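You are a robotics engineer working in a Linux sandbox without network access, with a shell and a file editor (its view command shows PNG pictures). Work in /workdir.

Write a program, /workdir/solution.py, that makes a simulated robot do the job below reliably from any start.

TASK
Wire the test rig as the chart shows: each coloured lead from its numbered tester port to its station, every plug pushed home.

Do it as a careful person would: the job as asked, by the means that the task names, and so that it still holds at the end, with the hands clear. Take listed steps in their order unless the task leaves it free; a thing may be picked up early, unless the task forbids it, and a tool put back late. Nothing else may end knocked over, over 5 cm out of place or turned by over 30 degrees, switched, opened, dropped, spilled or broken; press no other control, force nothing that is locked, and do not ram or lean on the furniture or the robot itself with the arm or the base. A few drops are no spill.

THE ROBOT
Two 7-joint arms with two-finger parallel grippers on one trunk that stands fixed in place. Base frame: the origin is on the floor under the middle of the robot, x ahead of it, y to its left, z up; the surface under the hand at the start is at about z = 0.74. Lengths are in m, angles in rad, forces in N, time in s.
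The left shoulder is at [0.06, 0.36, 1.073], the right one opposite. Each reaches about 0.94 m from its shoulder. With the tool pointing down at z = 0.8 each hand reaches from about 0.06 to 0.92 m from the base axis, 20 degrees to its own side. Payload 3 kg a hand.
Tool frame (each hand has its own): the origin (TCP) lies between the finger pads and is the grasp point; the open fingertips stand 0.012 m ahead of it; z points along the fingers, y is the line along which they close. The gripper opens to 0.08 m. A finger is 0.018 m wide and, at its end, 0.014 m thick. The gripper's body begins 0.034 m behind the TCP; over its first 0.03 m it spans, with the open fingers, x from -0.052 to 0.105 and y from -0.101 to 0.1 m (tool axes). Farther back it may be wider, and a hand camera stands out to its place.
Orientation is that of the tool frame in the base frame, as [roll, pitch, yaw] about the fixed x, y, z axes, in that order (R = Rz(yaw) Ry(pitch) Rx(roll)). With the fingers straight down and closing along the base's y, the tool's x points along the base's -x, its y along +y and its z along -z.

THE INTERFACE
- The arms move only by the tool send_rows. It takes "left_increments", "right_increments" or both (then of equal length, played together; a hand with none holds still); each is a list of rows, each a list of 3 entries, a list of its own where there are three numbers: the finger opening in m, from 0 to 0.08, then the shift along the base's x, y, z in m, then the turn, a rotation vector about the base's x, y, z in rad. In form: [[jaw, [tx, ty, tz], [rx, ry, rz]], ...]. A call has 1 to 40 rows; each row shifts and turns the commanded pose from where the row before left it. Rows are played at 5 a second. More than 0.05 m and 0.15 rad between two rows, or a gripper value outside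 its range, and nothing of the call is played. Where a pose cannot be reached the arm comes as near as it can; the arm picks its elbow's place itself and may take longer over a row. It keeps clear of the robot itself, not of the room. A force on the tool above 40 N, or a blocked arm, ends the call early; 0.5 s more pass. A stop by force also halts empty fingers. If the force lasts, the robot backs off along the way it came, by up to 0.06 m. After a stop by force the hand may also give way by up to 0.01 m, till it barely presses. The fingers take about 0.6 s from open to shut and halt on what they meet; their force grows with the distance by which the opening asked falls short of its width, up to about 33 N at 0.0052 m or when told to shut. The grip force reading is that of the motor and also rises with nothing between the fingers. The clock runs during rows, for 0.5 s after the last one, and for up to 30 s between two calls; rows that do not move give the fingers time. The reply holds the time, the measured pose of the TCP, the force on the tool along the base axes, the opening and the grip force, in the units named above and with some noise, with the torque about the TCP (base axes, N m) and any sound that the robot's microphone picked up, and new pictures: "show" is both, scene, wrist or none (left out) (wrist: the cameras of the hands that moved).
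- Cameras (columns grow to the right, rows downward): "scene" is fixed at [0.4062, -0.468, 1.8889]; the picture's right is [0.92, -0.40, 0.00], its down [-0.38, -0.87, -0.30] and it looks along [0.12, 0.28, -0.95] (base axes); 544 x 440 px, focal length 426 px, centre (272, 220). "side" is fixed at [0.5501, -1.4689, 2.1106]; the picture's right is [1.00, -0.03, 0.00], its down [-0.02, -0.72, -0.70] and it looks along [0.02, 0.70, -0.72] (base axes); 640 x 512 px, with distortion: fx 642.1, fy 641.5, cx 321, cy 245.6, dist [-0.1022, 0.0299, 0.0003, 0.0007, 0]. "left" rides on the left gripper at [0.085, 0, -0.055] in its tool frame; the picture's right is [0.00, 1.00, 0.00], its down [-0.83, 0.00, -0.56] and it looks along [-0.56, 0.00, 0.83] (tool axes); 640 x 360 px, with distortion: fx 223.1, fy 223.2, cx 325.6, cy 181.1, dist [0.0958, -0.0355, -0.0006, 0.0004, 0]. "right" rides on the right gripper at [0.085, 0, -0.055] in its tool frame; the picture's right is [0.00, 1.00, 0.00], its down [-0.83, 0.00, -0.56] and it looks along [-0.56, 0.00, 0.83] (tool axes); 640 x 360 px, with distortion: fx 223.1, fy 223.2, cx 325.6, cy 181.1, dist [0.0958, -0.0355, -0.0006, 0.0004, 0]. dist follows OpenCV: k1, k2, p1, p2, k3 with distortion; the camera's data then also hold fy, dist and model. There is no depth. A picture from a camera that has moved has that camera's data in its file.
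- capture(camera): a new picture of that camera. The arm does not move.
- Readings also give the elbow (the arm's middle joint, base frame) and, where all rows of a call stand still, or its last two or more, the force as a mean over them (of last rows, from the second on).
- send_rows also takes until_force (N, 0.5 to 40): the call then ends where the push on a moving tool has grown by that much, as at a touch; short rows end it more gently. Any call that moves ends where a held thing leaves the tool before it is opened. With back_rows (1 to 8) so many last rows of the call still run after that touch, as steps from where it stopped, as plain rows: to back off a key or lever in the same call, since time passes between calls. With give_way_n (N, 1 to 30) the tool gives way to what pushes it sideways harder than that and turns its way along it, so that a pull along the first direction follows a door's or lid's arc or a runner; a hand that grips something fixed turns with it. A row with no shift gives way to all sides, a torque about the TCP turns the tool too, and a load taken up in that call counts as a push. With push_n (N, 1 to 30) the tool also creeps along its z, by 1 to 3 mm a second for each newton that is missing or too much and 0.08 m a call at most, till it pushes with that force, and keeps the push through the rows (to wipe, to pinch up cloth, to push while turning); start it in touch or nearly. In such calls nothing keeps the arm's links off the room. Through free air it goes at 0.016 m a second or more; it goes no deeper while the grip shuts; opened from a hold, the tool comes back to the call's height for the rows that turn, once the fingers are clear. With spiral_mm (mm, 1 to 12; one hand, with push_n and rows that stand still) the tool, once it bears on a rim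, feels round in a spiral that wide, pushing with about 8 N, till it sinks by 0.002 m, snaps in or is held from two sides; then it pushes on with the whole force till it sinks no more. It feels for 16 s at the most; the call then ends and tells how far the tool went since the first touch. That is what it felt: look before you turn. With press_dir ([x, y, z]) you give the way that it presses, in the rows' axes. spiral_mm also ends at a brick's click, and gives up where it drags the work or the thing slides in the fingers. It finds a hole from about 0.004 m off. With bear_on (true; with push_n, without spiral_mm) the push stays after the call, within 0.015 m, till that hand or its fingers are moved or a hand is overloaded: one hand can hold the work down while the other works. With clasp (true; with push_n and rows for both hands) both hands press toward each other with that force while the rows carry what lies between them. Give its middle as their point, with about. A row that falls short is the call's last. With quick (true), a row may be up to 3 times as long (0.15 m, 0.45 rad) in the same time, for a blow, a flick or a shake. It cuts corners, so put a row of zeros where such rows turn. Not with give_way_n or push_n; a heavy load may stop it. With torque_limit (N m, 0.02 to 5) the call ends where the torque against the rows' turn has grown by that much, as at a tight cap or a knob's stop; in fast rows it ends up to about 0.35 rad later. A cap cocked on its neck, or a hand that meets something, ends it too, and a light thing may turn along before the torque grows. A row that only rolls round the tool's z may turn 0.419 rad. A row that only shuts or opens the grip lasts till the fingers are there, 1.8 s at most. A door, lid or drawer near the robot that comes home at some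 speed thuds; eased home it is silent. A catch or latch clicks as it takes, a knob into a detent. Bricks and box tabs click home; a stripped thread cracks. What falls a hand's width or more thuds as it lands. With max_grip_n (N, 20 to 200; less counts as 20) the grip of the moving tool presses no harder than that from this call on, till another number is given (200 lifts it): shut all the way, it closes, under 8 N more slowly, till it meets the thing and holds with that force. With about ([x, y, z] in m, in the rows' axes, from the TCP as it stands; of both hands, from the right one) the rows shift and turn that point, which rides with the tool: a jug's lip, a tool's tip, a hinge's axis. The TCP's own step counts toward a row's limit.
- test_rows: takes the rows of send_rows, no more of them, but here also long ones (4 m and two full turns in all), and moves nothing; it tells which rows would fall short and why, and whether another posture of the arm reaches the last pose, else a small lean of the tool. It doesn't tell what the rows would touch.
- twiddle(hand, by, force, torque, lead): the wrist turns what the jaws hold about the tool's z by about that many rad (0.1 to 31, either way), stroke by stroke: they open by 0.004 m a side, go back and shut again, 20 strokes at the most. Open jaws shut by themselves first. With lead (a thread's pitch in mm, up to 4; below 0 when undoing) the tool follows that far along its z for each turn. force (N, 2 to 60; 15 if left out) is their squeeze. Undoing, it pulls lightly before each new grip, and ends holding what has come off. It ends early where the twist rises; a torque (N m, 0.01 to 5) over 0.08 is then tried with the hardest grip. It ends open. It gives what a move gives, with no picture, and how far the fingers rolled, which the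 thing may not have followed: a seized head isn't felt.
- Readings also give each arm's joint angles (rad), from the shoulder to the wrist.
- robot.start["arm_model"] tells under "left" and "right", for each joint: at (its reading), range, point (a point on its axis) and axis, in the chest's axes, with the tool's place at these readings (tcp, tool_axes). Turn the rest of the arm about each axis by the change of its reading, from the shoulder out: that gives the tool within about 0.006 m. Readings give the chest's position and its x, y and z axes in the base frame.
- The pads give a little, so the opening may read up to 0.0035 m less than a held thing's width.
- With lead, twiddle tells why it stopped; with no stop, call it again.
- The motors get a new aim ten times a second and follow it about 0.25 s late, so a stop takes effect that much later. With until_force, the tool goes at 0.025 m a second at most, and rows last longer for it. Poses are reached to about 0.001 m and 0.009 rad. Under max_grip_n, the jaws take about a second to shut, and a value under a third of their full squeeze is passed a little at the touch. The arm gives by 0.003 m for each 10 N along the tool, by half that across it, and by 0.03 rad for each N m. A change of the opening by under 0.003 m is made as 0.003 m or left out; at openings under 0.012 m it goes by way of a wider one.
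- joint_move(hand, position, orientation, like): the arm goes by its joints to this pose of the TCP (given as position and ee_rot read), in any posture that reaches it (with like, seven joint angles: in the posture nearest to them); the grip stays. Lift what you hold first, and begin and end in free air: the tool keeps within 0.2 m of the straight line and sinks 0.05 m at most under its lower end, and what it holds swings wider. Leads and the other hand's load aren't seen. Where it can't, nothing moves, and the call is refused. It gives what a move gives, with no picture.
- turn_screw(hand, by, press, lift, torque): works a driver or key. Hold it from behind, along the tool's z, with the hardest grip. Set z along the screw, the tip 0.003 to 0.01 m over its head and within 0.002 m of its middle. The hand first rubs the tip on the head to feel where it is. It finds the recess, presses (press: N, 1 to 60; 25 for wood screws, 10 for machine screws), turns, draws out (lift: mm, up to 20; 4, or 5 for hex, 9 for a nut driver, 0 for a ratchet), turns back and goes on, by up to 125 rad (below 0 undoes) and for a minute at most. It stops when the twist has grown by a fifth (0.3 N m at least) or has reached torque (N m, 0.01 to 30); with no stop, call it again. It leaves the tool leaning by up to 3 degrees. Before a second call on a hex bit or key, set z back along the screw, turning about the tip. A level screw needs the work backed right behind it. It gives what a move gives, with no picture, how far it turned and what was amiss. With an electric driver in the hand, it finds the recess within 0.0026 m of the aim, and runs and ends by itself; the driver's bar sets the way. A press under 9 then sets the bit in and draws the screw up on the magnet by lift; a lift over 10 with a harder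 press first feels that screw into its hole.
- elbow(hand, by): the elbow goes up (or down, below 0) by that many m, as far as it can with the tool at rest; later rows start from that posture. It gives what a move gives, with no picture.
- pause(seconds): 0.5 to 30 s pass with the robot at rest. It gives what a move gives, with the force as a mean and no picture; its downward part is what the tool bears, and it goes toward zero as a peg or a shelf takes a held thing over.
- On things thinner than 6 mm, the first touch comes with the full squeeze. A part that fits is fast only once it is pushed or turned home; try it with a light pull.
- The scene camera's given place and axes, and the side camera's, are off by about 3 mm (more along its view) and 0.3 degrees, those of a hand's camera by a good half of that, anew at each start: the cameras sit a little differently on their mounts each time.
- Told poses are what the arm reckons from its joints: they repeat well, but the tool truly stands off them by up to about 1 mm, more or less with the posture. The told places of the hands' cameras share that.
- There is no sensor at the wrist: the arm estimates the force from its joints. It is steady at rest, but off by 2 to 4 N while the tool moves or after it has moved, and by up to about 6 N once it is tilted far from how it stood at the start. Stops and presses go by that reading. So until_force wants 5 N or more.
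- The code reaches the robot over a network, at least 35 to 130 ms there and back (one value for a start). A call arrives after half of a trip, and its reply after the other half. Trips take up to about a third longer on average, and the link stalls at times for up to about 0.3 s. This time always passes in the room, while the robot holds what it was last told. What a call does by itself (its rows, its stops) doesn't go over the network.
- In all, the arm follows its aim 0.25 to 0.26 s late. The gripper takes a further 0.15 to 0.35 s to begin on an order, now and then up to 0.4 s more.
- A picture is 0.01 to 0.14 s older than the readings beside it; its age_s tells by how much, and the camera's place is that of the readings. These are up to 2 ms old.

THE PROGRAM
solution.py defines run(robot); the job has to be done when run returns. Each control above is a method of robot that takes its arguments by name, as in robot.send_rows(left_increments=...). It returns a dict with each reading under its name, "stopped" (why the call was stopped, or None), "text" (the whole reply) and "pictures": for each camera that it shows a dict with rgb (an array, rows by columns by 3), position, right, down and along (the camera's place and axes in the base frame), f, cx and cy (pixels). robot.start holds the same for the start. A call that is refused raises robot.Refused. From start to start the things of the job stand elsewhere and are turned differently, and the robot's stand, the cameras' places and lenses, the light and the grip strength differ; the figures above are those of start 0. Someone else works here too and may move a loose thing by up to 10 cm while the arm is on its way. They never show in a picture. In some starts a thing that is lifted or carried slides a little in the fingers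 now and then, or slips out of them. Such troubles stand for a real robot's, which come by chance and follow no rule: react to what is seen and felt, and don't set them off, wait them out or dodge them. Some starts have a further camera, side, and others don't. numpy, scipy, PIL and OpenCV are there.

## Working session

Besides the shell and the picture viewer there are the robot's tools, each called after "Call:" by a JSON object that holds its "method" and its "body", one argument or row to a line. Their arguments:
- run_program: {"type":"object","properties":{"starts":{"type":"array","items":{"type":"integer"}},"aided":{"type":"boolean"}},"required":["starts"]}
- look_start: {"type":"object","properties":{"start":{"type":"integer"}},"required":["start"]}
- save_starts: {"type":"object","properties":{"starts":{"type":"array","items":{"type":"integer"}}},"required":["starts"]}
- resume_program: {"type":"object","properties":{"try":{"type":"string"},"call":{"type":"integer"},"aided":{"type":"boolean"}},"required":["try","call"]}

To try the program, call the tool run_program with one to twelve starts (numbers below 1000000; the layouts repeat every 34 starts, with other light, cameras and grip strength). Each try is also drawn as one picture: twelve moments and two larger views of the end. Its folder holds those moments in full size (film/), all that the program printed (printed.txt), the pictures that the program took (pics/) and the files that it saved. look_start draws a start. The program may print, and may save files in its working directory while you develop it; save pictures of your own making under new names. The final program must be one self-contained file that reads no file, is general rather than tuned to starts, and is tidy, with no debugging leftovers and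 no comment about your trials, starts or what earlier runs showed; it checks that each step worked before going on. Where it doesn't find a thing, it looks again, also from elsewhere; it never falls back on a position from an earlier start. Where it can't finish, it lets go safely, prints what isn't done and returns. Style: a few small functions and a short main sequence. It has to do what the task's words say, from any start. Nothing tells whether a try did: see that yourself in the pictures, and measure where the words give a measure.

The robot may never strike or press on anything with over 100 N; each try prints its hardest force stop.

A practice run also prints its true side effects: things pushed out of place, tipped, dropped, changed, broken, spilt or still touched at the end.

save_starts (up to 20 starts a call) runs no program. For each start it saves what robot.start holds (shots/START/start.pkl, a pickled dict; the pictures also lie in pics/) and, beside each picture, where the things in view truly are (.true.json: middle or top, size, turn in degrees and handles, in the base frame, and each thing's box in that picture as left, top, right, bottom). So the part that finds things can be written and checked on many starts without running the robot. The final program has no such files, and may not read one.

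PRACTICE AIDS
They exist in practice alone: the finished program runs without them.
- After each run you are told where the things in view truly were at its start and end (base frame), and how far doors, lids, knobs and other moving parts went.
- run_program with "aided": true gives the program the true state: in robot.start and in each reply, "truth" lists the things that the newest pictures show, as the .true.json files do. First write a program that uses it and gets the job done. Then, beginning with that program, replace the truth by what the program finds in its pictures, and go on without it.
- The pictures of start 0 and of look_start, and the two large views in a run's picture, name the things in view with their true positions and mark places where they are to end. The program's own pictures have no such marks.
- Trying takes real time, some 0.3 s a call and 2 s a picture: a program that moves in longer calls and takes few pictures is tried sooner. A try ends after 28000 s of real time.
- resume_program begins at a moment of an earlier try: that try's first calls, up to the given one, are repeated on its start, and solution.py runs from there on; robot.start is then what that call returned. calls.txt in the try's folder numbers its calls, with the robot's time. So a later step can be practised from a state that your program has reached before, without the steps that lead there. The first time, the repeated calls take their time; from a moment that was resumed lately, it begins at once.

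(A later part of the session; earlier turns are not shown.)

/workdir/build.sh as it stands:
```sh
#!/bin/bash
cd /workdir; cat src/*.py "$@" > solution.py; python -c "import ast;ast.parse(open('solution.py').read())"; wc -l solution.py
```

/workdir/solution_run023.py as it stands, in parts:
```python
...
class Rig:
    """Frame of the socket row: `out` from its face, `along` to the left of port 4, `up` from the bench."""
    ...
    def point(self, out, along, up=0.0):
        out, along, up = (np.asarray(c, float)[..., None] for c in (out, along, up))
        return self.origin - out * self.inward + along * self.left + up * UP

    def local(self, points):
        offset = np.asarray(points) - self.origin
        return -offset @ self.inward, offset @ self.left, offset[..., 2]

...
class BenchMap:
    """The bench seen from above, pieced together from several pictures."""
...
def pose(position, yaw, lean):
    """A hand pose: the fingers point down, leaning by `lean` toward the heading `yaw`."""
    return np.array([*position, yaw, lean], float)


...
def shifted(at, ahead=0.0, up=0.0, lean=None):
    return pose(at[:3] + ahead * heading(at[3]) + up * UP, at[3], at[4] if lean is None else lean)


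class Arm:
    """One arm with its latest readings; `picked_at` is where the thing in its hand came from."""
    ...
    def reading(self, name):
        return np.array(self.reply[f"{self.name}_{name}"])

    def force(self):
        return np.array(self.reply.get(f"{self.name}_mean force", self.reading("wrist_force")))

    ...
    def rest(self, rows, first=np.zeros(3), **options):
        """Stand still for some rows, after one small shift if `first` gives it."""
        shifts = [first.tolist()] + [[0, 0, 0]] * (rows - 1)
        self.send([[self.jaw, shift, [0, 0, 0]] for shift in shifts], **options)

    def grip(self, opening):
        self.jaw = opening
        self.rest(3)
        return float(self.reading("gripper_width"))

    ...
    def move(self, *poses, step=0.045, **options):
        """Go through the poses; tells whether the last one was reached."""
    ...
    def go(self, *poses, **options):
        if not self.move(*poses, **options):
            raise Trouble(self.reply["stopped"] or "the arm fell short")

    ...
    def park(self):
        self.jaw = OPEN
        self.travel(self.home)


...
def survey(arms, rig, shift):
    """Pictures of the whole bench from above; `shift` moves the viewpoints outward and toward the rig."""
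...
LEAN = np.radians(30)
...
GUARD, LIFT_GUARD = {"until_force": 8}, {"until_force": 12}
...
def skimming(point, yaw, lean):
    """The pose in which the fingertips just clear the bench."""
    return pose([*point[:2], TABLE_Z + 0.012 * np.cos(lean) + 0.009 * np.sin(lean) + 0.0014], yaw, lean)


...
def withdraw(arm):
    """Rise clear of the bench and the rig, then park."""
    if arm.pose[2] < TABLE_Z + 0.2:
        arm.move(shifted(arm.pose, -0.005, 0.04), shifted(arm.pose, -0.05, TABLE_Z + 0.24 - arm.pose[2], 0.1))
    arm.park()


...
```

View /workdir/v/a.png

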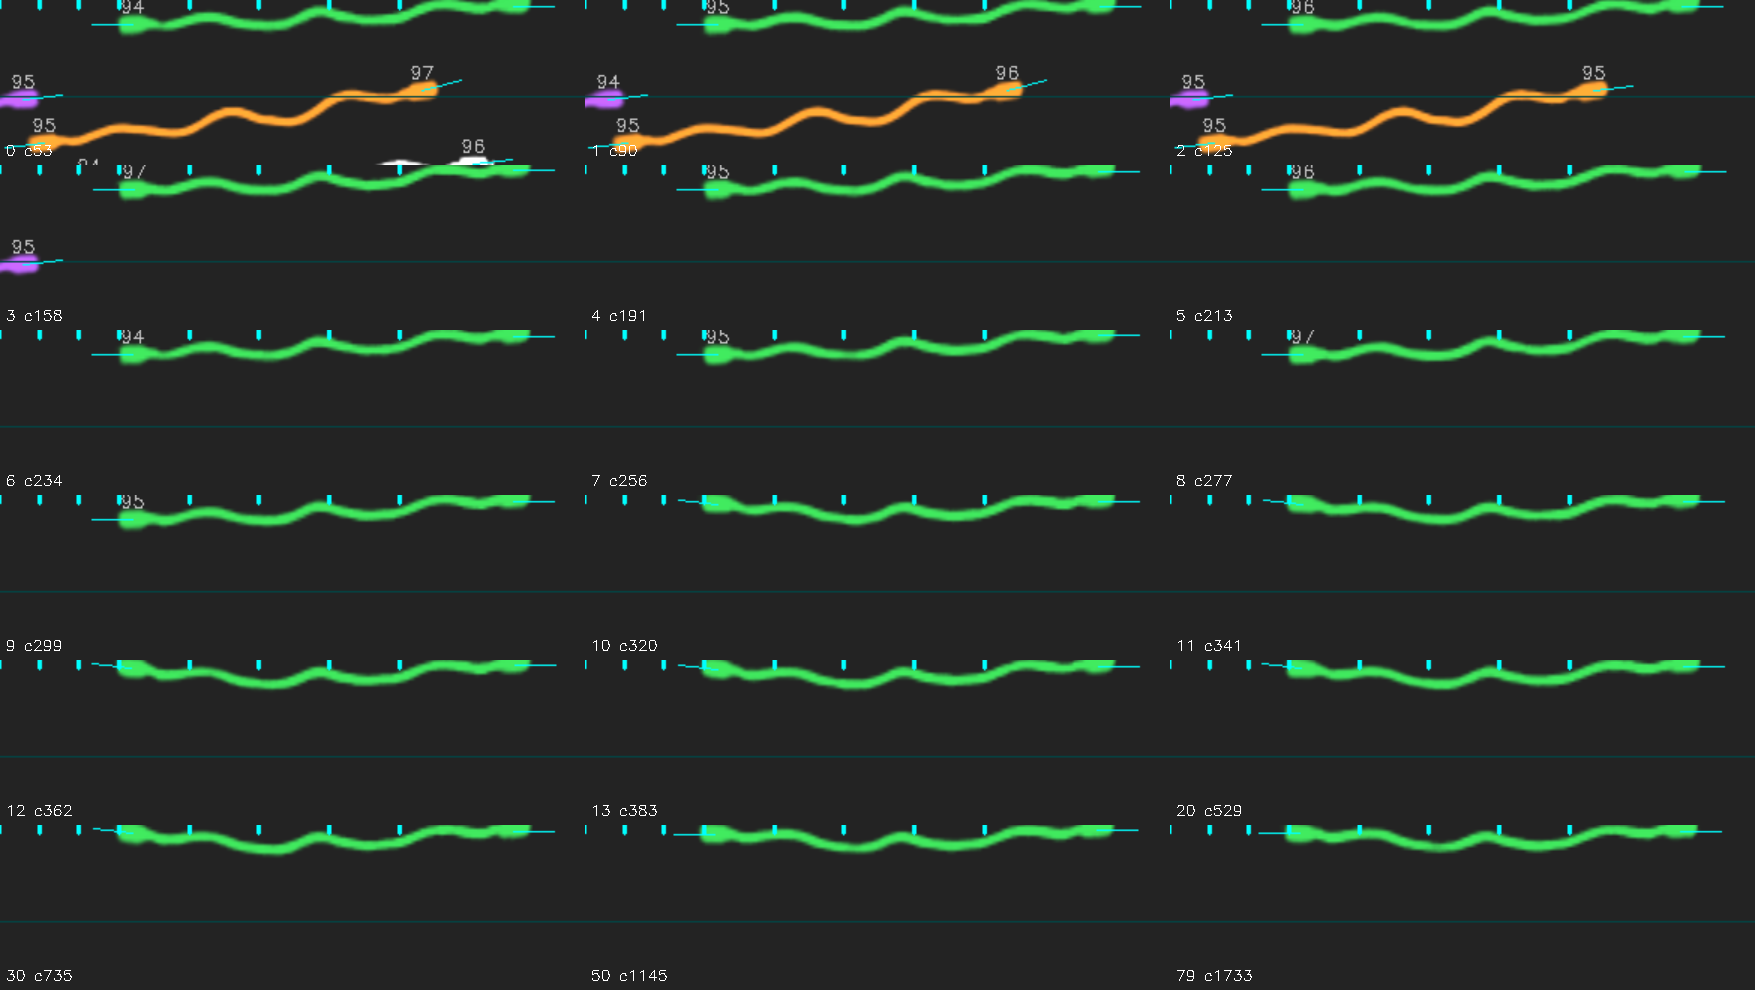

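```bash
cd /workdir; cat > exp/near1.py <<'EOF'

def run(robot):
    np.set_printoptions(suppress=True,linewidth=200)
    print([k for k in robot.start])
    if 'arm_model' not in robot.start:
        robot.start['arm_model']={'left':{'point':[[0.06,0.36,0]]},'right':{'point':[[0.06,-0.36,0]]}}
    arms=[Arm(robot,'left'),Arm(robot,'right')]
    for a in arms: a.park()
    rig=Rig(0.7208,0.0094,-0.0005)
    arm=arms[1]; arm.grip(0.)
    for along in (-0.26,-0.225,-0.33,-0.40,-0.08,-0.14):
        for lean in (30,):
            s=shifted(skimming(rig.point(0.034,along),rig.yaw,np.radians(lean)),0,0.008 if along!=-0.14 else 0.016)
            arm.move(shifted(s,-0.03,0.08),shifted(s,-0.01,0.0))
            arm.move(s,step=0.005); arm.rest(2); f0=arm.force(); tr=[]
            for i in range(14):
                arm.rest(3,0.0015*rig.inward); f=f0-arm.force(); tr.append('%.1f:%.0f'%(rig.local(arm.pose[:3])[0]*1e3,f[0]))
                if np.linalg.norm(f)>7: break
            print(along,lean,' '.join(tr),np.round(f,1),arm.reading('torque'))
            arm.move(shifted(arm.pose,-0.005),step=0.003)
            robot.capture(camera='side')
            arm.move(shifted(s,-0.03,0.08))
    withdraw(arm)
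EOF
./build.sh exp/near1.py; sed -n 176,192p runs/023_start27/calls.txt
```

```text
1195 solution.py
176 354.3 s send_rows
177 356.9 s send_rows
178 357.6 s send_rows
179 359.4 s send_rows
180 360.1 s send_rows
181 360.2 s test_rows
182 361.5 s send_rows
183 364.8 s send_rows
184 366.3 s send_rows
185 368.8 s send_rows
186 370.3 s send_rows
187 370.4 s test_rows
188 372.7 s send_rows
189 374.2 s test_rows
190 376.7 s send_rows
191 380.1 s send_rows
192 382.4 s send_rows
```

Call:
{"method": "resume_program", "body": {
  "try": "023_start27",
  "call": 168
}}

```text
start 27: the program ran to its end; ended at 473 s after 122 calls; force stops 0; side effects: none; picture: runs/024_start27/film.png
truly, at the start (base frame, m): red lead middle [0.477, -0.147, 0.743]; red plug middle [0.425, 0.038, 0.747], turned 21.0 degrees; red plug middle [0.528, -0.332, 0.747], turned -170.0 degrees; white lead middle [0.545, -0.271, 0.743]; white plug middle [0.535, -0.079, 0.747], turned 7.0 degrees; white plug middle [0.554, -0.462, 0.747], turned 174.0 degrees; blue lead middle [0.664, 0.259, 0.743]; blue plug middle [0.66, 0.451, 0.747], turned 8.0 degrees; blue plug middle [0.667, 0.068, 0.747], turned 169.0 degrees; green lead middle [0.705, -0.314, 0.743]; green plug middle [0.694, -0.122, 0.747], turned 7.0 degrees; green plug middle [0.715, -0.505, 0.747], turned 175.0 degrees; orange lead middle [0.602, -0.223, 0.743]; orange plug middle [0.576, -0.033, 0.747], turned 11.0 degrees; orange plug middle [0.627, -0.413, 0.747], turned -180.0 degrees; yellow lead middle [0.501, 0.18, 0.743]
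truly, at the end (base frame, m): red lead middle [0.477, -0.147, 0.743]; red plug middle [0.425, 0.038, 0.747], turned 21.0 degrees; red plug middle [0.528, -0.332, 0.747], turned -170.0 degrees; white lead middle [0.359, 0.015, 0.744]; white plug middle [0.359, -0.176, 0.747], turned -3.0 degrees; white plug middle [0.361, 0.206, 0.749], turned 87.0 degrees; blue lead middle [0.409, 0.339, 0.743]; blue plug middle [0.403, 0.53, 0.748], turned -86.0 degrees; blue plug middle [0.407, 0.147, 0.747], turned -1.0 degrees; green lead middle [0.705, -0.314, 0.743]; green plug middle [0.694, -0.122, 0.747], turned 7.0 degrees; green plug middle [0.715, -0.505, 0.747], turned 175.0 degrees; orange lead middle [0.401, -0.32, 0.744]; orange plug middle [0.403, -0.51, 0.749], turned 99.0 degrees; orange plug middle [0.403, -0.127, 0.747], turned -178.0 degrees; yellow lead middle [0.501, 0.18, 0.743]
['stopped', 'text', 'time_s', 'left_position', 'left_ee_rot', 'left_wrist_force', 'left_torque', 'left_gripper_width', 'left_gripper_force', 'left_joint angles', 'left_elbow', 'right_position', 'right_ee_rot', 'right_wrist_force', 'right_torque', 'right_gripper_width', 'right_gripper_force', 'right_joint angles', 'right_elbow', "right joints allow a turn about the tool's z of", 'chest position', 'chest axes', 'pictures', 'arm_model']
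-0.26 30 31.8:-0 30.1:0 28.8:0 27.3:0 26.1:0 24.5:-1 23.2:-0 20.9:-0 19.4:-0 18.2:-1 16.8:-2 15.6:-2 14.2:-1 12.0:-1 [-0.8 -0.4  0.6] [0.09 0.07 0.1 ]
-0.225 30 32.0:0 30.2:0 28.6:0 27.3:1 26.0:1 23.7:1 22.2:1 21.4:1 19.4:1 17.8:1 16.4:1 15.1:1 14.0:1 12.4:1 [0.8 0.6 0.9] [ 0.24 -0.06  0.14]
-0.33 30 32.5:-0 31.2:-0 30.0:0 28.0:0 26.5:0 25.2:1 23.6:1 22.1:2 20.2:2 18.8:2 17.8:2 16.5:2 14.3:1 12.9:1 [ 1.4 -0.1  0.5] [ 0.21 -0.04  0.1 ]
-0.4 30 32.4:-0 31.7:-0 29.4:0 28.5:-1 26.1:-1 24.6:-0 24.0:-0 21.5:-0 20.2:-0 19.3:-1 17.0:-1 16.2:-1 14.9:-1 12.3:-0 [-0.1  0.2  1.1] [0.03 0.04 0.02]
-0.08 30 32.5:-0 31.1:-0 29.7:-0 28.1:-0 26.6:0 25.2:-0 23.9:-0 22.3:-1 20.6:-0 20.1:3 19.8:8 [ 7.8  2.5 -1.3] [ 0.29 -0.5   0.25]
-0.14 30 32.7:0 31.0:0 29.4:1 28.2:1 26.8:1 24.9:1 23.9:1 21.9:1 21.2:0 19.9:4 19.4:8 [8.  1.1 0.7] [ 0.1  -0.35  0.18]
```

```bash
cd /workdir; cat > exp/near2.py <<'EOF'

def run(robot):
    np.set_printoptions(suppress=True,linewidth=200)
    arms=[Arm(robot,'left'),Arm(robot,'right')]
    for a in arms: a.park()
    rig=Rig(0.7208,0.0094,-0.0005)
    for arm,alongs in ((arms[0],(0.15,0.165,0.18,0.19,0.225,0.26,0.33)),(arms[1],(-0.19,-0.26,-0.33,-0.40))):
        arm.grip(0.)
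        for along in alongs:
            s=shifted(skimming(rig.point(0.024,along),rig.yaw,LEAN),0,0.0 if along>0 else 0.007)
            arm.move(shifted(s,-0.03,0.08),shifted(s,-0.01,0.01))
            arm.move(s,step=0.005); arm.rest(2); f0=arm.force(); tr=[]
            for i in range(14):
                arm.rest(3,0.0015*rig.inward); f=f0-arm.force(); tr.append('%.1f:%.0f'%(rig.local(arm.pose[:3])[0]*1e3,f[0]))
                if np.linalg.norm(f)>6: break
            print(along,'z %.4f'%arm.pose[2],' '.join(tr[-6:]),np.round(f,1),arm.reading('torque'))
            arm.move(shifted(arm.pose,-0.004),step=0.003)
            if along in(0.26,-0.26): robot.capture(camera='side'); robot.capture(camera=arm.name)
            arm.move(shifted(arm.pose,0,0.012),shifted(s,-0.03,0.08))
        withdraw(arm)
EOF
./build.sh exp/near2.py
```

```text
1192 solution.py
```

Call:
{"method": "resume_program", "body": {
  "try": "023_start27",
  "call": 168
}}

```text
start 27: the program ran to its end; ended at 515 s after 156 calls; force stops 2, the hardest at 40 N; side effects: none; picture: runs/025_start27/film.png
truly, at the start (base frame, m): red lead middle [0.477, -0.147, 0.743]; red plug middle [0.425, 0.038, 0.747], turned 21.0 degrees; red plug middle [0.528, -0.332, 0.747], turned -170.0 degrees; white lead middle [0.545, -0.271, 0.743]; white plug middle [0.535, -0.079, 0.747], turned 7.0 degrees; white plug middle [0.554, -0.462, 0.747], turned 174.0 degrees; blue lead middle [0.664, 0.259, 0.743]; blue plug middle [0.66, 0.451, 0.747], turned 8.0 degrees; blue plug middle [0.667, 0.068, 0.747], turned 169.0 degrees; green lead middle [0.705, -0.314, 0.743]; green plug middle [0.694, -0.122, 0.747], turned 7.0 degrees; green plug middle [0.715, -0.505,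 0.747], turned 175.0 degrees; orange lead middle [0.602, -0.223, 0.743]; orange plug middle [0.576, -0.033, 0.747], turned 11.0 degrees; orange plug middle [0.627, -0.413, 0.747], turned -180.0 degrees; yellow lead middle [0.501, 0.18, 0.743]
truly, at the end (base frame, m): red lead middle [0.477, -0.147, 0.743]; red plug middle [0.425, 0.038, 0.747], turned 21.0 degrees; red plug middle [0.528, -0.332, 0.747], turned -170.0 degrees; white lead middle [0.359, 0.015, 0.744]; white plug middle [0.359, -0.176, 0.747], turned -3.0 degrees; white plug middle [0.361, 0.206, 0.749], turned 87.0 degrees; blue lead middle [0.409, 0.339, 0.743]; blue plug middle [0.403, 0.53, 0.748], turned -86.0 degrees; blue plug middle [0.407, 0.147, 0.747], turned -1.0 degrees; green lead middle [0.705, -0.314, 0.743]; green plug middle [0.694, -0.122, 0.747], turned 11.0 degrees; green plug middle [0.715, -0.505, 0.747], turned 165.0 degrees; orange lead middle [0.401, -0.32, 0.744]; orange plug middle [0.403, -0.51, 0.749], turned 99.0 degrees; orange plug middle [0.403, -0.127, 0.747], turned -178.0 degrees; yellow lead middle [0.501, 0.18, 0.743]
0.15 z 0.7556 21.9:-1 20.6:-1 19.8:4 19.7:5 19.1:10 [ 9.9 -1.5 -1.1] [-0.3  -0.38  0.2 ]
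0.165 z 0.7557 23.3:-2 21.2:-2 20.2:-2 19.2:3 18.9:6 [6.  0.5 2.7] [-0.15 -0.32  0.  ]
0.18 z 0.7581 21.4:1 19.5:1 18.0:-0 16.6:1 15.7:5 14.5:6 [ 6.  -1.4 -3.9] [-0.17 -0.11  0.05]
0.19 z 0.7572 22.3:-0 20.7:-0 19.4:-0 18.1:1 17.2:4 16.0:6 [ 6.1 -0.1 -3.5] [-0.11 -0.2   0.08]
0.225 z 0.7571 22.4:-0 20.7:-1 19.5:1 18.1:4 17.2:5 16.2:6 [ 6.3 -0.6 -2.8] [-0.06 -0.31  0.04]
0.26 z 0.7581 20.5:1 18.9:1 17.9:0 16.7:4 15.5:4 14.3:6 [ 5.6  1.2 -4.7] [-0.2 -0.1  0.1]
0.33 z 0.7576 21.4:-1 20.2:-0 18.8:0 17.3:1 16.1:4 15.4:6 [ 6.1  1.2 -4.2] [-0.07 -0.21  0.11]
-0.19 z 0.7640 17.8:0 16.2:-0 14.9:-0 13.1:-1 12.0:0 12.0:6 [ 6.4  1.  -2.6] [0.05 0.28 0.11]
-0.26 z 0.7622 14.9:-1 13.7:-1 12.2:-1 11.9:2 11.9:5 11.9:11 [11.3  0.4 -3.4] [0.13 0.01 0.08]
-0.33 z 0.7629 16.4:-0 15.0:-0 13.7:-0 12.1:-1 12.0:3 11.9:9 [ 9.3 -0.8 -3.3] [0.04 0.1  0.01]
-0.4 z 0.7629 17.1:1 15.6:1 13.9:1 12.5:1 12.1:5 12.1:7 [ 7.4  0.1 -0.6] [0.03 0.06 0.07]
```

```bash
cd /workdir; cat > exp/near3.py <<'EOF'

def _run(robot):
    arms=[Arm(robot,'left'),Arm(robot,'right')]
    for a in arms: withdraw(a)
    rig=Rig(0.7208,0.0094,-0.0005)
    M=BenchMap(survey(arms,rig,0),rig)
    arm=arms[1]; arm.grip(0.)
    plug=max(M.plugs['green'],key=lambda p:p.centre[1]); o,a,_=rig.local(plug.centre)
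    s=skimming(rig.point(0.0225,a+0.05),rig.yaw,LEAN)
    arm.go(shifted(s,-0.06,0.16),shifted(s,-0.03,0.03),shifted(s,0,0.018))
    arm.move(s,step=0.002,**GUARD)
    for d in (0.04,0.08,0.12,0.16):
        arm.move(skimming(rig.point(0.0225,a+0.05-d),rig.yaw,LEAN),step=0.005,**GUARD); robot.capture(camera='side'); robot.capture(camera='right')
    arm.move(shifted(arm.pose,-0.002,0.02))
    withdraw(arm)
    M=BenchMap(survey(arms,rig,0),rig)
EOF
./build.sh exp/dbg.py exp/near3.py; sed -n 276,310p runs/023_start27/calls.txt | tr '\n' ';'
```

```text
1290 solution.py
276 526.4 s send_rows;277 529.8 s send_rows;278 531.2 s send_rows;279 533.0 s send_rows;280 533.8 s send_rows;281 533.8 s test_rows;282 535.2 s send_rows;283 537.9 s send_rows;284 538.6 s send_rows;285 540.5 s send_rows;286 541.3 s send_rows;287 541.3 s test_rows;288 542.9 s send_rows;289 544.5 s test_rows;290 546.5 s send_rows;291 549.6 s send_rows;292 552.2 s send_rows;293 555.9 s send_rows;294 557.7 s send_rows;295 557.7 s test_rows;296 559.3 s send_rows;297 562.6 s send_rows;298 564.1 s send_rows;299 566.6 s send_rows;300 568.1 s send_rows;301 568.1 s test_rows;302 569.5 s send_rows;303 572.0 s send_rows;304 572.8 s send_rows;305 575.3 s send_rows;306 576.8 s send_rows;307 576.8 s test_rows;308 578.4 s send_rows;309 580.0 s test_rows;310 581.8 s send_rows;
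```

Call:
{"method": "resume_program", "body": {
  "try": "023_start27",
  "call": 168
}}

```text
start 27: the program ran to its end; ended at 397 s after 47 calls; force stops 0; side effects: none; picture: runs/026_start27/film.png
truly, at the start (base frame, m): red lead middle [0.477, -0.147, 0.743]; red plug middle [0.425, 0.038, 0.747], turned 21.0 degrees; red plug middle [0.528, -0.332, 0.747], turned -170.0 degrees; white lead middle [0.545, -0.271, 0.743]; white plug middle [0.535, -0.079, 0.747], turned 7.0 degrees; white plug middle [0.554, -0.462, 0.747], turned 174.0 degrees; blue lead middle [0.664, 0.259, 0.743]; blue plug middle [0.66, 0.451, 0.747], turned 8.0 degrees; blue plug middle [0.667, 0.068, 0.747], turned 169.0 degrees; green lead middle [0.705, -0.314, 0.743]; green plug middle [0.694, -0.122, 0.747], turned 7.0 degrees; green plug middle [0.715, -0.505, 0.747], turned 175.0 degrees; orange lead middle [0.602, -0.223, 0.743]; orange plug middle [0.576, -0.033, 0.747], turned 11.0 degrees; orange plug middle [0.627, -0.413, 0.747], turned -180.0 degrees; yellow lead middle [0.501, 0.18, 0.743]
truly, at the end (base frame, m): red lead middle [0.477, -0.147, 0.743]; red plug middle [0.425, 0.038, 0.747], turned 21.0 degrees; red plug middle [0.528, -0.332, 0.747], turned -170.0 degrees; white lead middle [0.359, 0.015, 0.744]; white plug middle [0.359, -0.176, 0.747], turned -3.0 degrees; white plug middle [0.361, 0.206, 0.749], turned 87.0 degrees; blue lead middle [0.409, 0.339, 0.743]; blue plug middle [0.403, 0.53, 0.748], turned -86.0 degrees; blue plug middle [0.407, 0.147, 0.747], turned -1.0 degrees; green lead middle [0.684, -0.437, 0.743]; green plug middle [0.695, -0.261, 0.747], turned -161.0 degrees; green plug middle [0.728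, -0.598, 0.747], turned -134.0 degrees; orange lead middle [0.401, -0.32, 0.744]; orange plug middle [0.403, -0.51, 0.749], turned 99.0 degrees; orange plug middle [0.403, -0.127, 0.747], turned -178.0 degrees; yellow lead middle [0.501, 0.18, 0.743]
MAP 1 t396 c47 | r(0.19,-0.34) r(0.30,0.03) o(0.32,-0.52) o(0.32,-0.14) y(0.24,-0.02) y(0.21,0.36) g
```

```bash
cd /workdir; grep -v '^   test' runs/026_start27/out.txt | cut -c1-200 | sed -n 8,22p; ls runs/026_start27/pics | grep png | tr '\n' ' '; python - <<'EOF'
import cv2,glob,numpy as np
d='runs/026_start27/'
a=[cv2.imread(f)[:140,400:880] for f in sorted(glob.glob(d+'map*.png'))]
a=np.hstack([cv2.resize(x,(960,280)) for x in a])
r=[cv2.imread(f)[::-1,::-1] for f in sorted(glob.glob(d+'pics/*right.png'))]
print(len(r))
r=r[-6:-2]
b=np.hstack([cv2.resize(x,(480,270)) for x in r])
cv2.imwrite('v/a.png',np.vstack([a,b]))
EOF
```

```text
   move right t 357.0 [ 0.34  -0.53   1.073  0.     0.   ] err [ 0.4  0.2 -0.6 -3.6 -2. ] F [ 2.   1.1 -0.2] w 0.08 q [ 0.2 -0.9 -0.7  2.7 -0.5  1.3 -0.1] 
MAP 0 t355 c16 | r(0.19,-0.34) r(0.30,0.03) o(0.32,-0.52) o(0.32,-0.14) y(0.21,0.36) y(0.24,-0.02) g(0.03,-0.14) g(0.01,-0.52) b(0.32,0.52) b(0.32,0.14) p(0.40,-0.08) p(0.41,0.30) w(0.36,0.20) w(0.36,
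   move right t 364.4 [ 0.698 -0.076  0.774 -0.     0.524] err [ 0.4  0.3  0.6 -2.9 -1.6] F [-0.2  1.1  1.8] w 0.0 q [ 0.7  0.8 -0.3  1.9 -0.4  0.   1. ] 
   move right t 366.9 [ 0.698 -0.076  0.756 -0.     0.524] err [ 0.6 -0.3 -0.1  6.9  0.4] F [ 0.8 -0.2  2.7] w 0.0 q [ 0.7  0.9 -0.3  1.8 -0.4 -0.   1. ] 
   move right t 369.1 [ 0.698 -0.116  0.756 -0.     0.524] err [-0.2 -0.2 -0.3 -2.9  6.4] F [-0.4 -0.3  0.7] w 0.0 q [ 0.7  0.9 -0.4  1.9 -0.4 -0.1  0.9] 
   move right t 371.3 [ 0.698 -0.156  0.756 -0.     0.524] err [-0.7 -0.3 -0.2 -3.3  0.4] F [0.2 0.6 1.9] w 0.0 q [ 0.6  0.8 -0.4  2.  -0.4 -0.1  0.9] 
   move right t 373.6 [ 0.698 -0.196  0.756 -0.     0.524] err [ 0.8 -0.7 -0.4 -3.4 -5.6] F [-1.   0.2  2.2] w 0.0 q [ 0.5  0.8 -0.3  2.  -0.5 -0.2  0.8] 
   move right t 375.9 [ 0.698 -0.236  0.756 -0.     0.524] err [-0.4  0.6 -0.7  5.9 -0.6] F [-0.8  1.3  1.3] w 0.0 q [ 0.4  0.8 -0.3  2.  -0.5 -0.2  0.8] 
   move right t 376.7 [ 0.696 -0.235  0.776  0.005  0.523] err [ 0.3 -0.6  0.1  0.   0. ] F [-1.3  0.5  1.9] w 0.0 q [ 0.4  0.8 -0.3  2.1 -0.5 -0.2  0.8] 
   move right t 378.2 [ 0.646 -0.236  0.98   0.005  0.1  ] err [-0.1  0.6  0.   2.1  6. ] F [ 1.  -0.2 -0.7] w 0.0 q [-0.1  0.2  0.3  2.1 -0.1  0.8  0.3] 
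   move right t 381.0 [ 0.34  -0.53   1.073  0.     0.   ] err [-0.7 -0.7  0.8 -5.6 -2. ] F [-0.4 -0.1  0.7] w 0.08 q [-0.4 -0.7 -0.1  2.7 -0.1  1.1 -0.5] 
   move left t 384.3 [ 0.431  0.13   1.13  -0.    -0.1  ] err [-0.2  1.2  0.4  8.4  1. ] F [-0.8  0.6  1.2] w 0.0798 q [ 0.9 -0.4 -0.4  2.3 -0.1  1.3  0.6] 
   move left t 387.6 [ 0.431  0.39   1.13  -0.    -0.1  ] err [ 0.  -0.   0.1 -3.2 -1. ] F [-1.2 -0.7  1.4] w 0.0798 q [ 0.7 -0.7 -0.6  2.4 -0.3  1.4  0.3] 
   move left t 389.7 [0.34  0.53  1.073 0.    0.   ] err [ 0.2 -0.2 -0.7 -3.6 -0. ] F [-0.6  0.9  1.7] w 0.0798 q [ 0.4 -1.  -0.8  2.7 -0.6  1.4  0. ] 
   move right t 392.2 [ 0.431 -0.11   1.13  -0.    -0.1  ] err [-0.3  0.6 -0.1  5.5 -1. ] F [-0.2 -0.1  0.2] w 0.08 q [-0.1 -0.4  0.6  2.2  0.3  1.3  0.4] 
210_left.png 212_left.png 216_right.png 219_right.png 226_side.png 227_right.png 229_side.png 230_right.png 233_side.png 234_right.png 236_side.png 237_right.png 243_left.png 245_left.png 249_right.png 252_right.png 8
```

View /workdir/v/a.png

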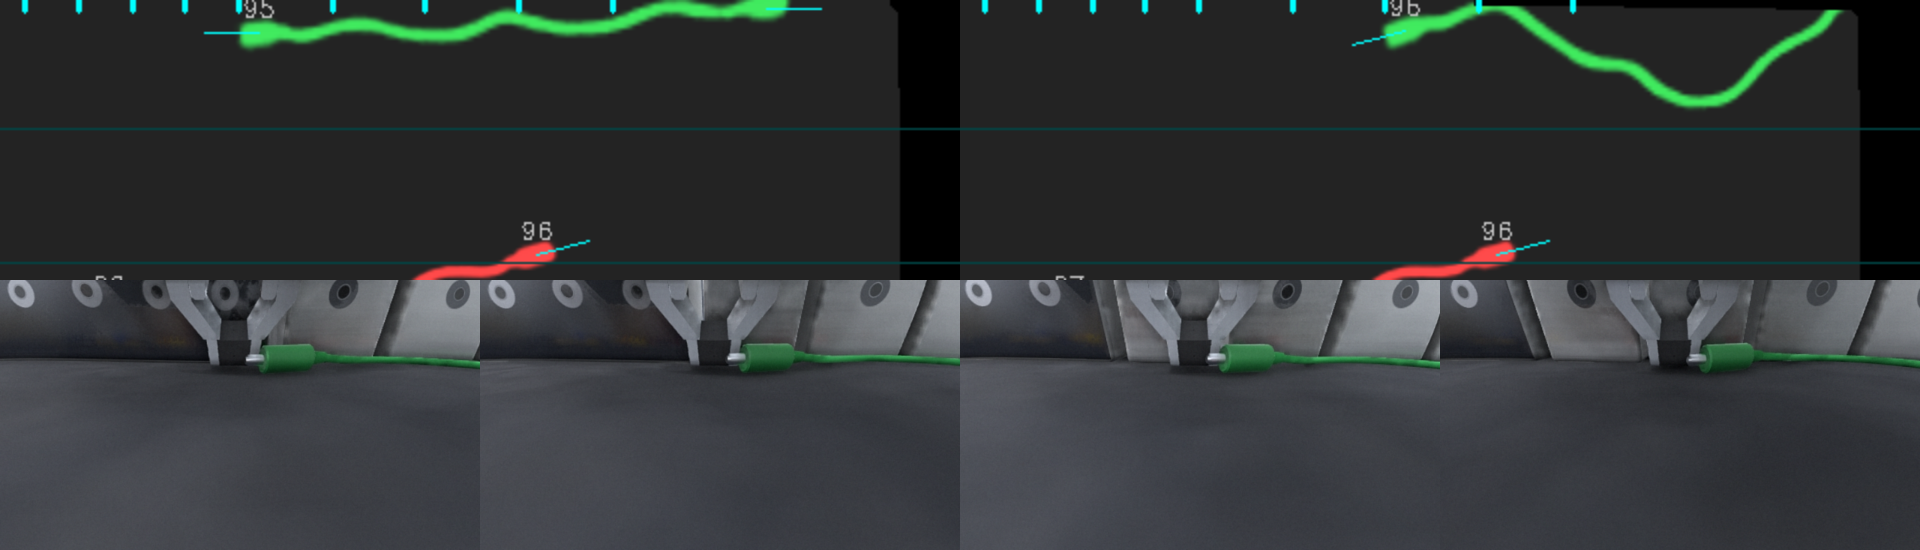

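```bash
cd /workdir; cat > exp/near4.py <<'EOF'

def _run(robot):
    arms=[Arm(robot,'left'),Arm(robot,'right')]
    for a in arms: withdraw(a)
    rig=Rig(0.7208,0.0094,-0.0005)
    M=BenchMap(survey(arms,rig,0),rig)
    arm=arms[1]; arm.grip(0.)
    plug=min(M.plugs['green'],key=lambda p:p.centre[1]); o,a,_=rig.local(plug.centre)
    s=skimming(rig.point(0.0225,a-0.05),rig.yaw,LEAN)
    arm.go(shifted(s,-0.06,0.16),shifted(s,-0.03,0.03),shifted(s,0,0.018))
    arm.move(s,step=0.002,**GUARD)
    for d in (0.05,0.1,0.15,0.2):
        arm.move(skimming(rig.point(0.0225,a-0.05+d),rig.yaw,LEAN),step=0.005,**GUARD); robot.capture(camera='right')
    arm.move(shifted(arm.pose,-0.002,0.02))
    withdraw(arm)
    M=BenchMap(survey(arms,rig,0),rig)
EOF
./build.sh exp/dbg.py exp/near4.py; cat > t20.py <<'EOF'
import cv2,glob,numpy as np,sys
d='runs/%s/'%sys.argv[1]
a=[cv2.imread(f)[:140,400:880] for f in sorted(glob.glob(d+'map*.png'))]
a=[cv2.resize(x,(960,280)) for x in a]
if len(a)%2: a.append(a[0]*0)
a=np.vstack([np.hstack(a[i:i+2]) for i in range(0,len(a),2)])
r=[cv2.imread(f)[::-1,::-1] for f in sorted(glob.glob(d+'pics/*right.png'))]
r=r[-6:-2]
b=np.hstack([cv2.resize(x,(480,270)) for x in r])
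cv2.imwrite('v/a.png',np.vstack([a,b]) if len(r)==4 else a)
EOF
```

```text
1290 solution.py
```

Call:
{"method": "resume_program", "body": {
  "try": "023_start27",
  "call": 168
}}

```text
start 27: the program ran to its end; ended at 402 s after 43 calls; force stops 0; side effects: none; picture: runs/027_start27/film.png
truly, at the start (base frame, m): red lead middle [0.477, -0.147, 0.743]; red plug middle [0.425, 0.038, 0.747], turned 21.0 degrees; red plug middle [0.528, -0.332, 0.747], turned -170.0 degrees; white lead middle [0.545, -0.271, 0.743]; white plug middle [0.535, -0.079, 0.747], turned 7.0 degrees; white plug middle [0.554, -0.462, 0.747], turned 174.0 degrees; blue lead middle [0.664, 0.259, 0.743]; blue plug middle [0.66, 0.451, 0.747], turned 8.0 degrees; blue plug middle [0.667, 0.068, 0.747], turned 169.0 degrees; green lead middle [0.705, -0.314, 0.743]; green plug middle [0.694, -0.122, 0.747], turned 7.0 degrees; green plug middle [0.715, -0.505, 0.747], turned 175.0 degrees; orange lead middle [0.602, -0.223, 0.743]; orange plug middle [0.576, -0.033, 0.747], turned 11.0 degrees; orange plug middle [0.627, -0.413, 0.747], turned -180.0 degrees; yellow lead middle [0.501, 0.18, 0.743]
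truly, at the end (base frame, m): red lead middle [0.477, -0.147, 0.743]; red plug middle [0.425, 0.038, 0.747], turned 21.0 degrees; red plug middle [0.528, -0.332, 0.747], turned -170.0 degrees; white lead middle [0.359, 0.015, 0.744]; white plug middle [0.359, -0.176, 0.747], turned -3.0 degrees; white plug middle [0.361, 0.206, 0.749], turned 87.0 degrees; blue lead middle [0.409, 0.339, 0.743]; blue plug middle [0.403, 0.53, 0.748], turned -86.0 degrees; blue plug middle [0.407, 0.147, 0.747], turned -1.0 degrees; green lead middle [0.692, -0.25, 0.743]; green plug middle [0.695, -0.061, 0.747], turned 179.0 degrees; green plug middle [0.72, -0.437, 0.747], turned -158.0 degrees; orange lead middle [0.401, -0.32, 0.744]; orange plug middle [0.403, -0.51, 0.749], turned 99.0 degrees; orange plug middle [0.403, -0.127, 0.747], turned -178.0 degrees; yellow lead middle [0.501, 0.18, 0.743]
MAP 1 t400 c43 | r(0.19,-0.34) r(0.30,0.03) o(0.32,-0.52) o(0.32,-0.14) y(0.24,-0.02) y(0.21,0.36) g
```

```bash
cd /workdir; grep -v '^   test' runs/027_start27/out.txt | cut -c1-200 | sed -n 9,18p; python t20.py 027_start27
```

```text
MAP 0 t354 c16 | r(0.19,-0.34) r(0.30,0.03) o(0.32,-0.52) o(0.32,-0.14) y(0.24,-0.02) y(0.21,0.36) g(0.03,-0.14) g(0.01,-0.52) b(0.32,0.52) b(0.32,0.14) p(0.40,-0.08) p(0.41,0.30) w(0.36,-0.19) w(0.36
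   move right t 362.8 [ 0.698 -0.557  0.774 -0.     0.524] err [-0.  -1.2  0.2 -2.9  1.4] F [-0.9  0.8  1. ] w 0.0 q [ 2.5 -0.8 -2.9  2.  -0.3 -0.1 -0.2] 
   move right t 366.1 [ 0.698 -0.557  0.756 -0.     0.524] err [ 0.5  0.4  0.2 -3.9  1.4] F [-0.5  0.7  1.8] w 0.0 q [ 2.5 -0.8 -2.9  2.  -0.2 -0.1 -0.2] 
   move right t 368.6 [ 0.698 -0.507  0.756 -0.     0.524] err [-0.  -0.   0.   6.9 -5.6] F [0.1 0.4 1.2] w 0.0 q [ 2.7 -0.8 -2.9  2.   0.1 -0.2 -0.4] 
   move right t 371.5 [ 0.698 -0.457  0.756 -0.     0.524] err [-0.9 -2.7 -0.2 -4.9  2.4] F [-2.2 -4.3  2.8] w 0.0 q [ 2.8 -0.8 -2.9  2.1  0.3 -0.2 -0.6] 
   !! 372.7 stopped in row 3 (right hand): the force on the tool changed by as much as was asked; the commanded pose now l None
   move right t 372.7 [ 0.698 -0.407  0.756 -0.     0.524] err [ -0.6 -50.   -0.1  -5.3   5.4] F [-0.1 -0.1  2.1] w 0.0 q [ 2.8 -0.8 -2.9  2.1  0.4 -0.2 -0.6] SHORT
   move right t 377.5 [ 0.698 -0.357  0.756 -0.     0.524] err [-0.  -0.3  0.3 -0.8  1.4] F [-0.8 -2.3  2.2] w 0.0 q [ 2.8 -0.9 -2.6  1.9  1.2 -0.4 -1.4] 
   move right t 378.3 [ 0.696 -0.357  0.777 -0.001  0.525] err [ 0.2  0.4 -0.4  0.   0. ] F [ 0.8 -0.8  0.2] w 0.0 q [ 2.8 -0.8 -2.6  1.9  1.4 -0.4 -1.5] 
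   move right t 380.0 [ 0.646 -0.356  0.98  -0.001  0.1  ] err [  28.7   -0.6 -109.1    7.5  287. ] F [ 0.  -0.7  1.9] w 0.0 q [ 2.9 -0.7 -2.7  1.6  2.5 -0.6 -2.6] SHORT
```

View /workdir/v/a.png

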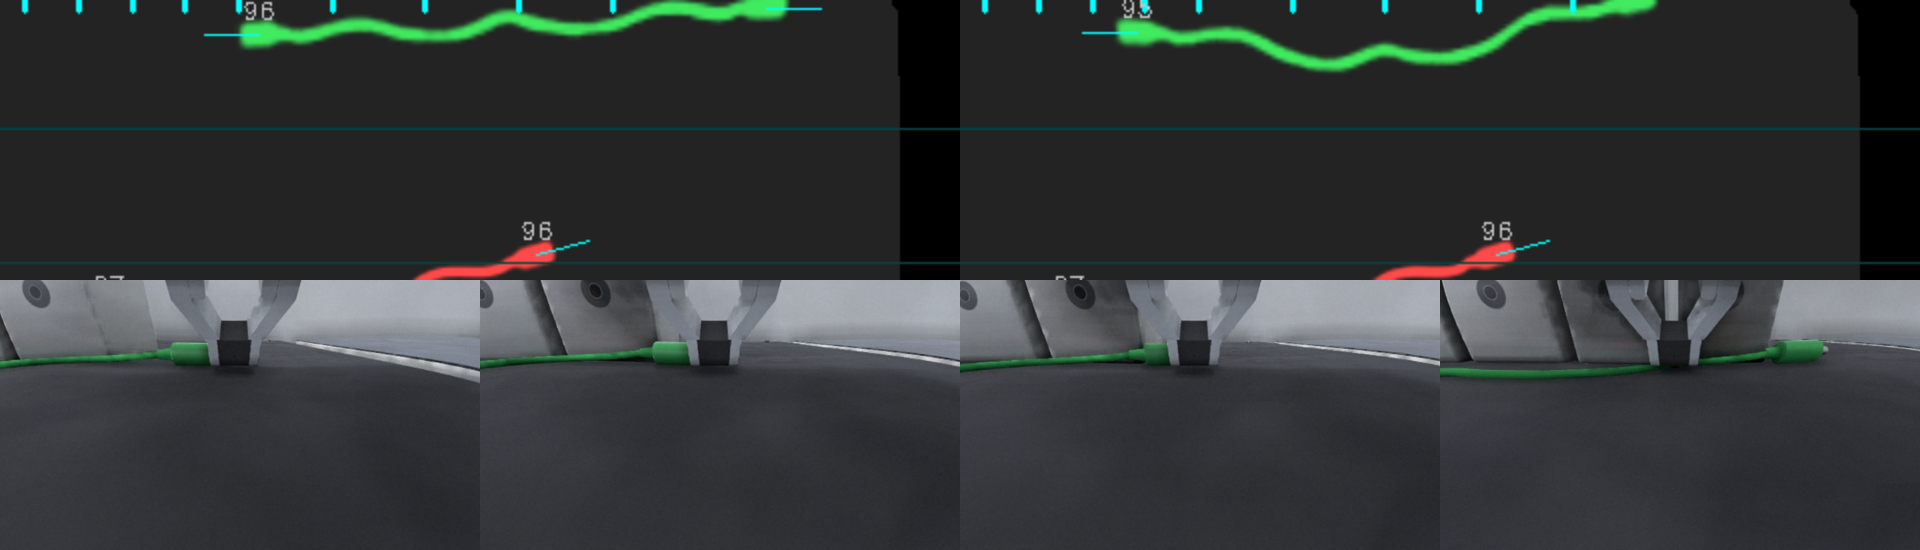

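```bash
cd /workdir; python - <<'EOF'
L=[l.split() for l in open('runs/023_start27/calls.txt')]
L=[(int(l[0]),float(l[1]),l[3]) for l in L]
s=''.join(x[2][0] for x in L)
import re
# split on survey pattern
pos=[m.start() for m in re.finditer('sssstssssst',s)]
print(len(pos))
for a,b in zip(pos,pos[1:]):
    seg=L[a+10:b]
    print(L[a][0],' '.join('%s%.1f'%(x[2][0],x[1]-L[x[0]-2][1]) for x in seg))
EOF
```

```text
80
41 t0.1 s1.5 t1.9 s3.8 s0.7 s1.1 s0.9 s2.4 s1.5 s17.2 t0.1 t0.0 s5.8
64 t0.0 s1.4 s2.5 s0.8 s1.7 s0.8 t0.1 s1.5 t1.9 s4.1 s0.7 s1.1 s0.9 s2.5 s1.6 s17.2 t0.1 t0.0 s2.5
93 t0.0 s1.4 s2.5 s0.8 s1.7 s0.8 t0.0 s1.6 t1.7 s4.3 s0.7 s1.1 s1.0 s2.5 s1.6 s17.2 t0.0 t0.1 s6.1
122 t0.1 s1.3 s2.6 s0.7 s1.8 s0.7 t0.1 s1.6 t1.5 s4.1 s0.7 s1.1 s1.0 s2.3 s1.6 s17.2 t0.0 t0.1 s5.9
151 t0.0 s1.4 s2.5 s0.7 s2.6 s1.5 t0.0 s1.6 t1.6 s1.9
171 t0.1 s1.3 s3.3 s1.5 s2.5 s1.5 t0.1 s2.3 t1.5 s2.5
191 t0.1 s1.5 s2.5 s0.7 s1.8 s0.7 t0.1 s1.5 t1.5 s1.9
211 t0.1 s1.3 s2.7 s0.7 s1.8 s0.7 t0.1 s1.7 t1.7 s2.0
231 t0.0 s1.4 s2.5 s0.8 s1.8 s0.7 t0.1 s1.5 t1.6 s2.2
251 t0.1 s2.1 s2.7 s0.7 s1.8 s0.7 t0.1 s1.5 t1.7 s1.9
271 t0.0 s1.4 s2.7 s0.7 s1.9 s0.8 t0.0 s1.6 t1.6 s2.0
291 t0.0 s1.4 s2.5 s0.8 s2.5 s1.5 t0.0 s1.6 t1.6 s1.8
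311 t0.1 s1.3 s2.7 s0.7 s1.8 s0.7 t0.1 s1.5 t1.6 s1.9
331 t0.1 s1.3 s2.8 s0.7 s2.5 s1.5 t0.1 s1.6 t1.4 s2.0
351 t0.1 s1.5 s3.3 s0.7 s2.0 s0.7 t0.1 s1.7 t1.5 s1.7
371 t0.1 s1.5 s2.5 s0.8 s2.5 s1.5 t0.1 s1.5 t1.5 s1.9
391 t0.1 s1.3 s2.6 s0.7 s2.5 s1.5 t0.1 s1.5 t1.5 s2.0
411 t0.1 s1.3 s2.6 s0.7 s1.9 s0.8 t0.2 s1.5 t1.6 s1.9
431 t0.3 s1.5 s2.5 s0.8 s1.7 s0.8 t0.0 s1.6 t1.6 s1.9
451 t0.1 s2.1 s2.5 s0.8 s1.7 s0.8 t0.0 s1.6 t1.6 s2.0
471 t0.1 s1.5 s2.7 s0.7 s2.5 s1.5 t0.1 s1.5 t1.5 s2.0
491 t0.0 s1.5 s2.7 s0.8 s1.8 s0.8 t0.0 s1.6 t1.6 s1.9
511 t0.0 s1.4 s2.7 s0.7 s2.5 s1.5 t0.1 s1.6 t1.7 s1.9
531 t0.0 s1.4 s2.5 s0.8 s1.8 s0.8 t0.1 s1.5 t1.7 s1.9
551 t0.1 s1.4 s3.3 s1.5 s1.7 s0.8 t0.1 s1.5 t1.7 s1.9
571 t0.0 s1.4 s2.7 s0.7 s1.8 s0.8 t0.0 s1.6 t1.6 s1.9
591 t0.1 s1.3 s2.6 s0.7 s1.8 s0.7 t0.1 s1.6 t1.6 s1.9
611 t0.1 s1.4 s2.5 s0.7 s1.8 s0.8 t0.0 s1.6 t1.7 s2.1
631 t0.0 s1.4 s2.7 s0.7 s1.8 s0.7 t0.1 s1.6 t1.6 s1.8
651 t0.1 s2.1 s2.5 s0.8 s2.5 s1.5 t0.0 s1.6 t1.6 s2.0
671 t0.1 s1.3 s2.6 s0.7 s1.8 s0.7 t0.1 s1.6 t1.9 s2.0
691 t0.0 s1.4 s3.3 s1.5 s2.5 s1.5 t0.1 s1.5 t1.8 s1.9
711 t0.0 s1.4 s3.3 s0.7 s2.5 s0.8 t0.1 s1.5 t1.7 s1.8
731 t0.0 s1.4 s2.5 s1.5 s1.8 s0.7 t0.1 s1.7 t1.7 s2.0
751 t0.1 s1.3 s2.7 s0.7 s2.6 s1.4 t0.1 s1.5 t1.5 s1.8
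771 t0.0 s1.3 s2.6 s1.5 s1.8 s0.7 t0.1 s1.5 t1.7 s1.8
791 t0.1 s1.5 s2.5 s0.8 s1.9 s0.7 t0.1 s1.7 t1.9 s1.7
811 t0.1 s1.3 s2.7 s0.7 s2.6 s1.4 t0.1 s1.5 t1.7 s2.0
831 t0.0 s1.4 s2.7 s0.7 s2.5 s1.5 t0.1 s1.7 t1.6 s2.0 s4.6 s2.4 s3.9 s3.2 t0.0 s2.3 j7.1
858 t0.1 s1.5 t1.7 s1.8
872 t0.1 s1.3 s3.3 s1.5 s1.8 s0.8 t0.0 s2.3 t1.8 s2.7
892 t0.1 s1.4 s2.8 s0.7 s1.8 s0.7 t0.1 s1.6 t1.5 s1.8
912 t0.1 s1.3 s2.6 s0.7 s1.8 s0.7 t0.1 s1.5 t1.7 s2.0
932 t0.1 s1.3 s3.3 s1.5 s1.8 s0.7 t0.1 s2.3 t1.7 s2.5
952 t0.1 s1.3 s3.3 s1.5 s1.8 s0.7 t0.1 s1.6 t1.8 s2.1
972 t0.1 s1.3 s2.6 s0.7 s1.8 s0.7 t0.1 s1.8 t1.6 s2.0
992 t0.0 s1.3 s3.4 s1.4 s2.6 s1.5 t0.0 s1.6 t1.4 s1.8
1012 t0.1 s1.4 s2.5 s0.7 s2.6 s1.5 t0.0 s2.3 t1.7 s2.9
1032 t0.0 s1.4 s2.6 s0.7 s1.7 s0.8 t0.1 s2.3 t1.6 s2.7
1052 t0.0 s1.4 s2.5 s0.8 s1.7 s0.8 t0.1 s1.5 t1.7 s2.0
1072 t0.0 s1.4 s2.6 s0.8 s2.5 s1.5 t0.0 s2.4 t1.7 s2.7
1092 t0.0 s1.4 s2.6 s0.7 s1.8 s0.7 t0.1 s2.3 t1.9 s3.1
1112 t0.0 s1.4 s2.5 s0.8 s1.7 s0.8 t0.0 s1.6 t1.6 s1.9
1132 t0.1 s1.4 s3.3 s1.5 s1.7 s0.8 t0.1 s1.5 t1.6 s1.9
1152 t0.1 s1.3 s2.6 s0.7 s1.8 s0.7 t0.1 s1.7 t1.5 s2.0
1172 t0.0 s1.4 s2.5 s0.7 s2.0 s0.7 t0.1 s1.5 t1.6 s2.0
1192 t0.0 s1.4 s2.6 s0.7 s1.8 s0.7 t0.1 s2.3 t1.7 s2.7
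1212 t0.1 s1.3 s2.5 s0.8 s1.7 s0.8 t0.1 s1.5 t1.7 s2.1
1232 t0.0 s1.4 s2.5 s0.8 s1.7 s0.8 t0.1 s2.2 t1.7 s2.5
1252 t0.1 s1.3 s2.6 s0.7 s1.8 s0.7 t0.1 s1.5 t1.7 s2.0
1272 t0.1 s1.3 s2.6 s0.7 s1.8 s0.7 t0.1 s1.5 t1.8 s2.1
1292 t0.1 s1.3 s2.6 s0.7 s2.5 s1.5 t0.1 s1.5 t1.5 s1.9
1312 t0.1 s1.3 s3.3 s1.5 s2.6 s1.5 t0.0 s1.6 t1.7 s2.1
1332 t0.1 s1.3 s2.6 s0.7 s1.8 s0.7 t0.1 s1.5 t1.7 s1.9
1352 t0.1 s1.3 s3.3 s1.5 s1.9 s0.7 t0.0 s1.6 t1.6 s2.0
1372 t0.0 s1.4 s2.5 s0.8 s1.7 s0.8 t0.0 s2.3 t1.7 s2.9
1392 t0.0 s1.5 s2.6 s0.7 s1.8 s0.7 t0.1 s1.6 t1.6 s1.8
1412 t0.1 s1.4 s2.6 s0.7 s1.8 s0.7 t0.1 s1.5 t1.8 s1.7
1432 t0.1 s1.3 s2.6 s0.7 s1.8 s0.7 t0.1 s2.3 t1.7 s2.7
1452 t0.1 s1.3 s2.5 s0.8 s1.8 s0.7 t0.0 s1.6 t1.7 s1.9
1472 t0.1 s1.3 s2.6 s0.7 s2.5 s1.5 t0.1 s1.5 t1.8 s1.7
1492 t0.1 s1.3 s2.6 s0.7 s1.8 s0.7 t0.1 s1.5 t1.8 s1.7
1512 t0.1 s1.3 s2.6 s0.7 s1.8 s0.8 t0.1 s1.6 t1.6 s1.9
1532 t0.1 s1.3 s3.3 s1.5 s1.8 s0.7 t0.1 s1.5 t1.7 s1.7
1552 t0.1 s2.1 s3.3 s1.5 s2.5 s1.5 t0.0 s1.6 t1.6 s1.8
1572 t0.1 s1.3 s2.6 s0.7 s1.8 s0.7 t0.1 s1.6 t1.7 s1.9
1592 t0.1 s1.5 s2.5 s0.7 s1.8 s0.7 t0.1 s1.6 t1.8 s2.0
1612 t0.0 s1.5 s2.5 s0.8 s1.7 s0.8 t0.0 s1.6 t1.5 s1.8
1632 t0.1 s1.3 s2.5 s0.8 s1.8 s1.5 t0.1 s2.3 t1.4 s2.5
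```

```bash
cd /workdir; sed 's/^def run(robot)/def _run(robot)/' exp/near2.py > exp/near2d.py; ./build.sh exp/dbg.py exp/near2d.py
```

```text
1294 solution.py
```

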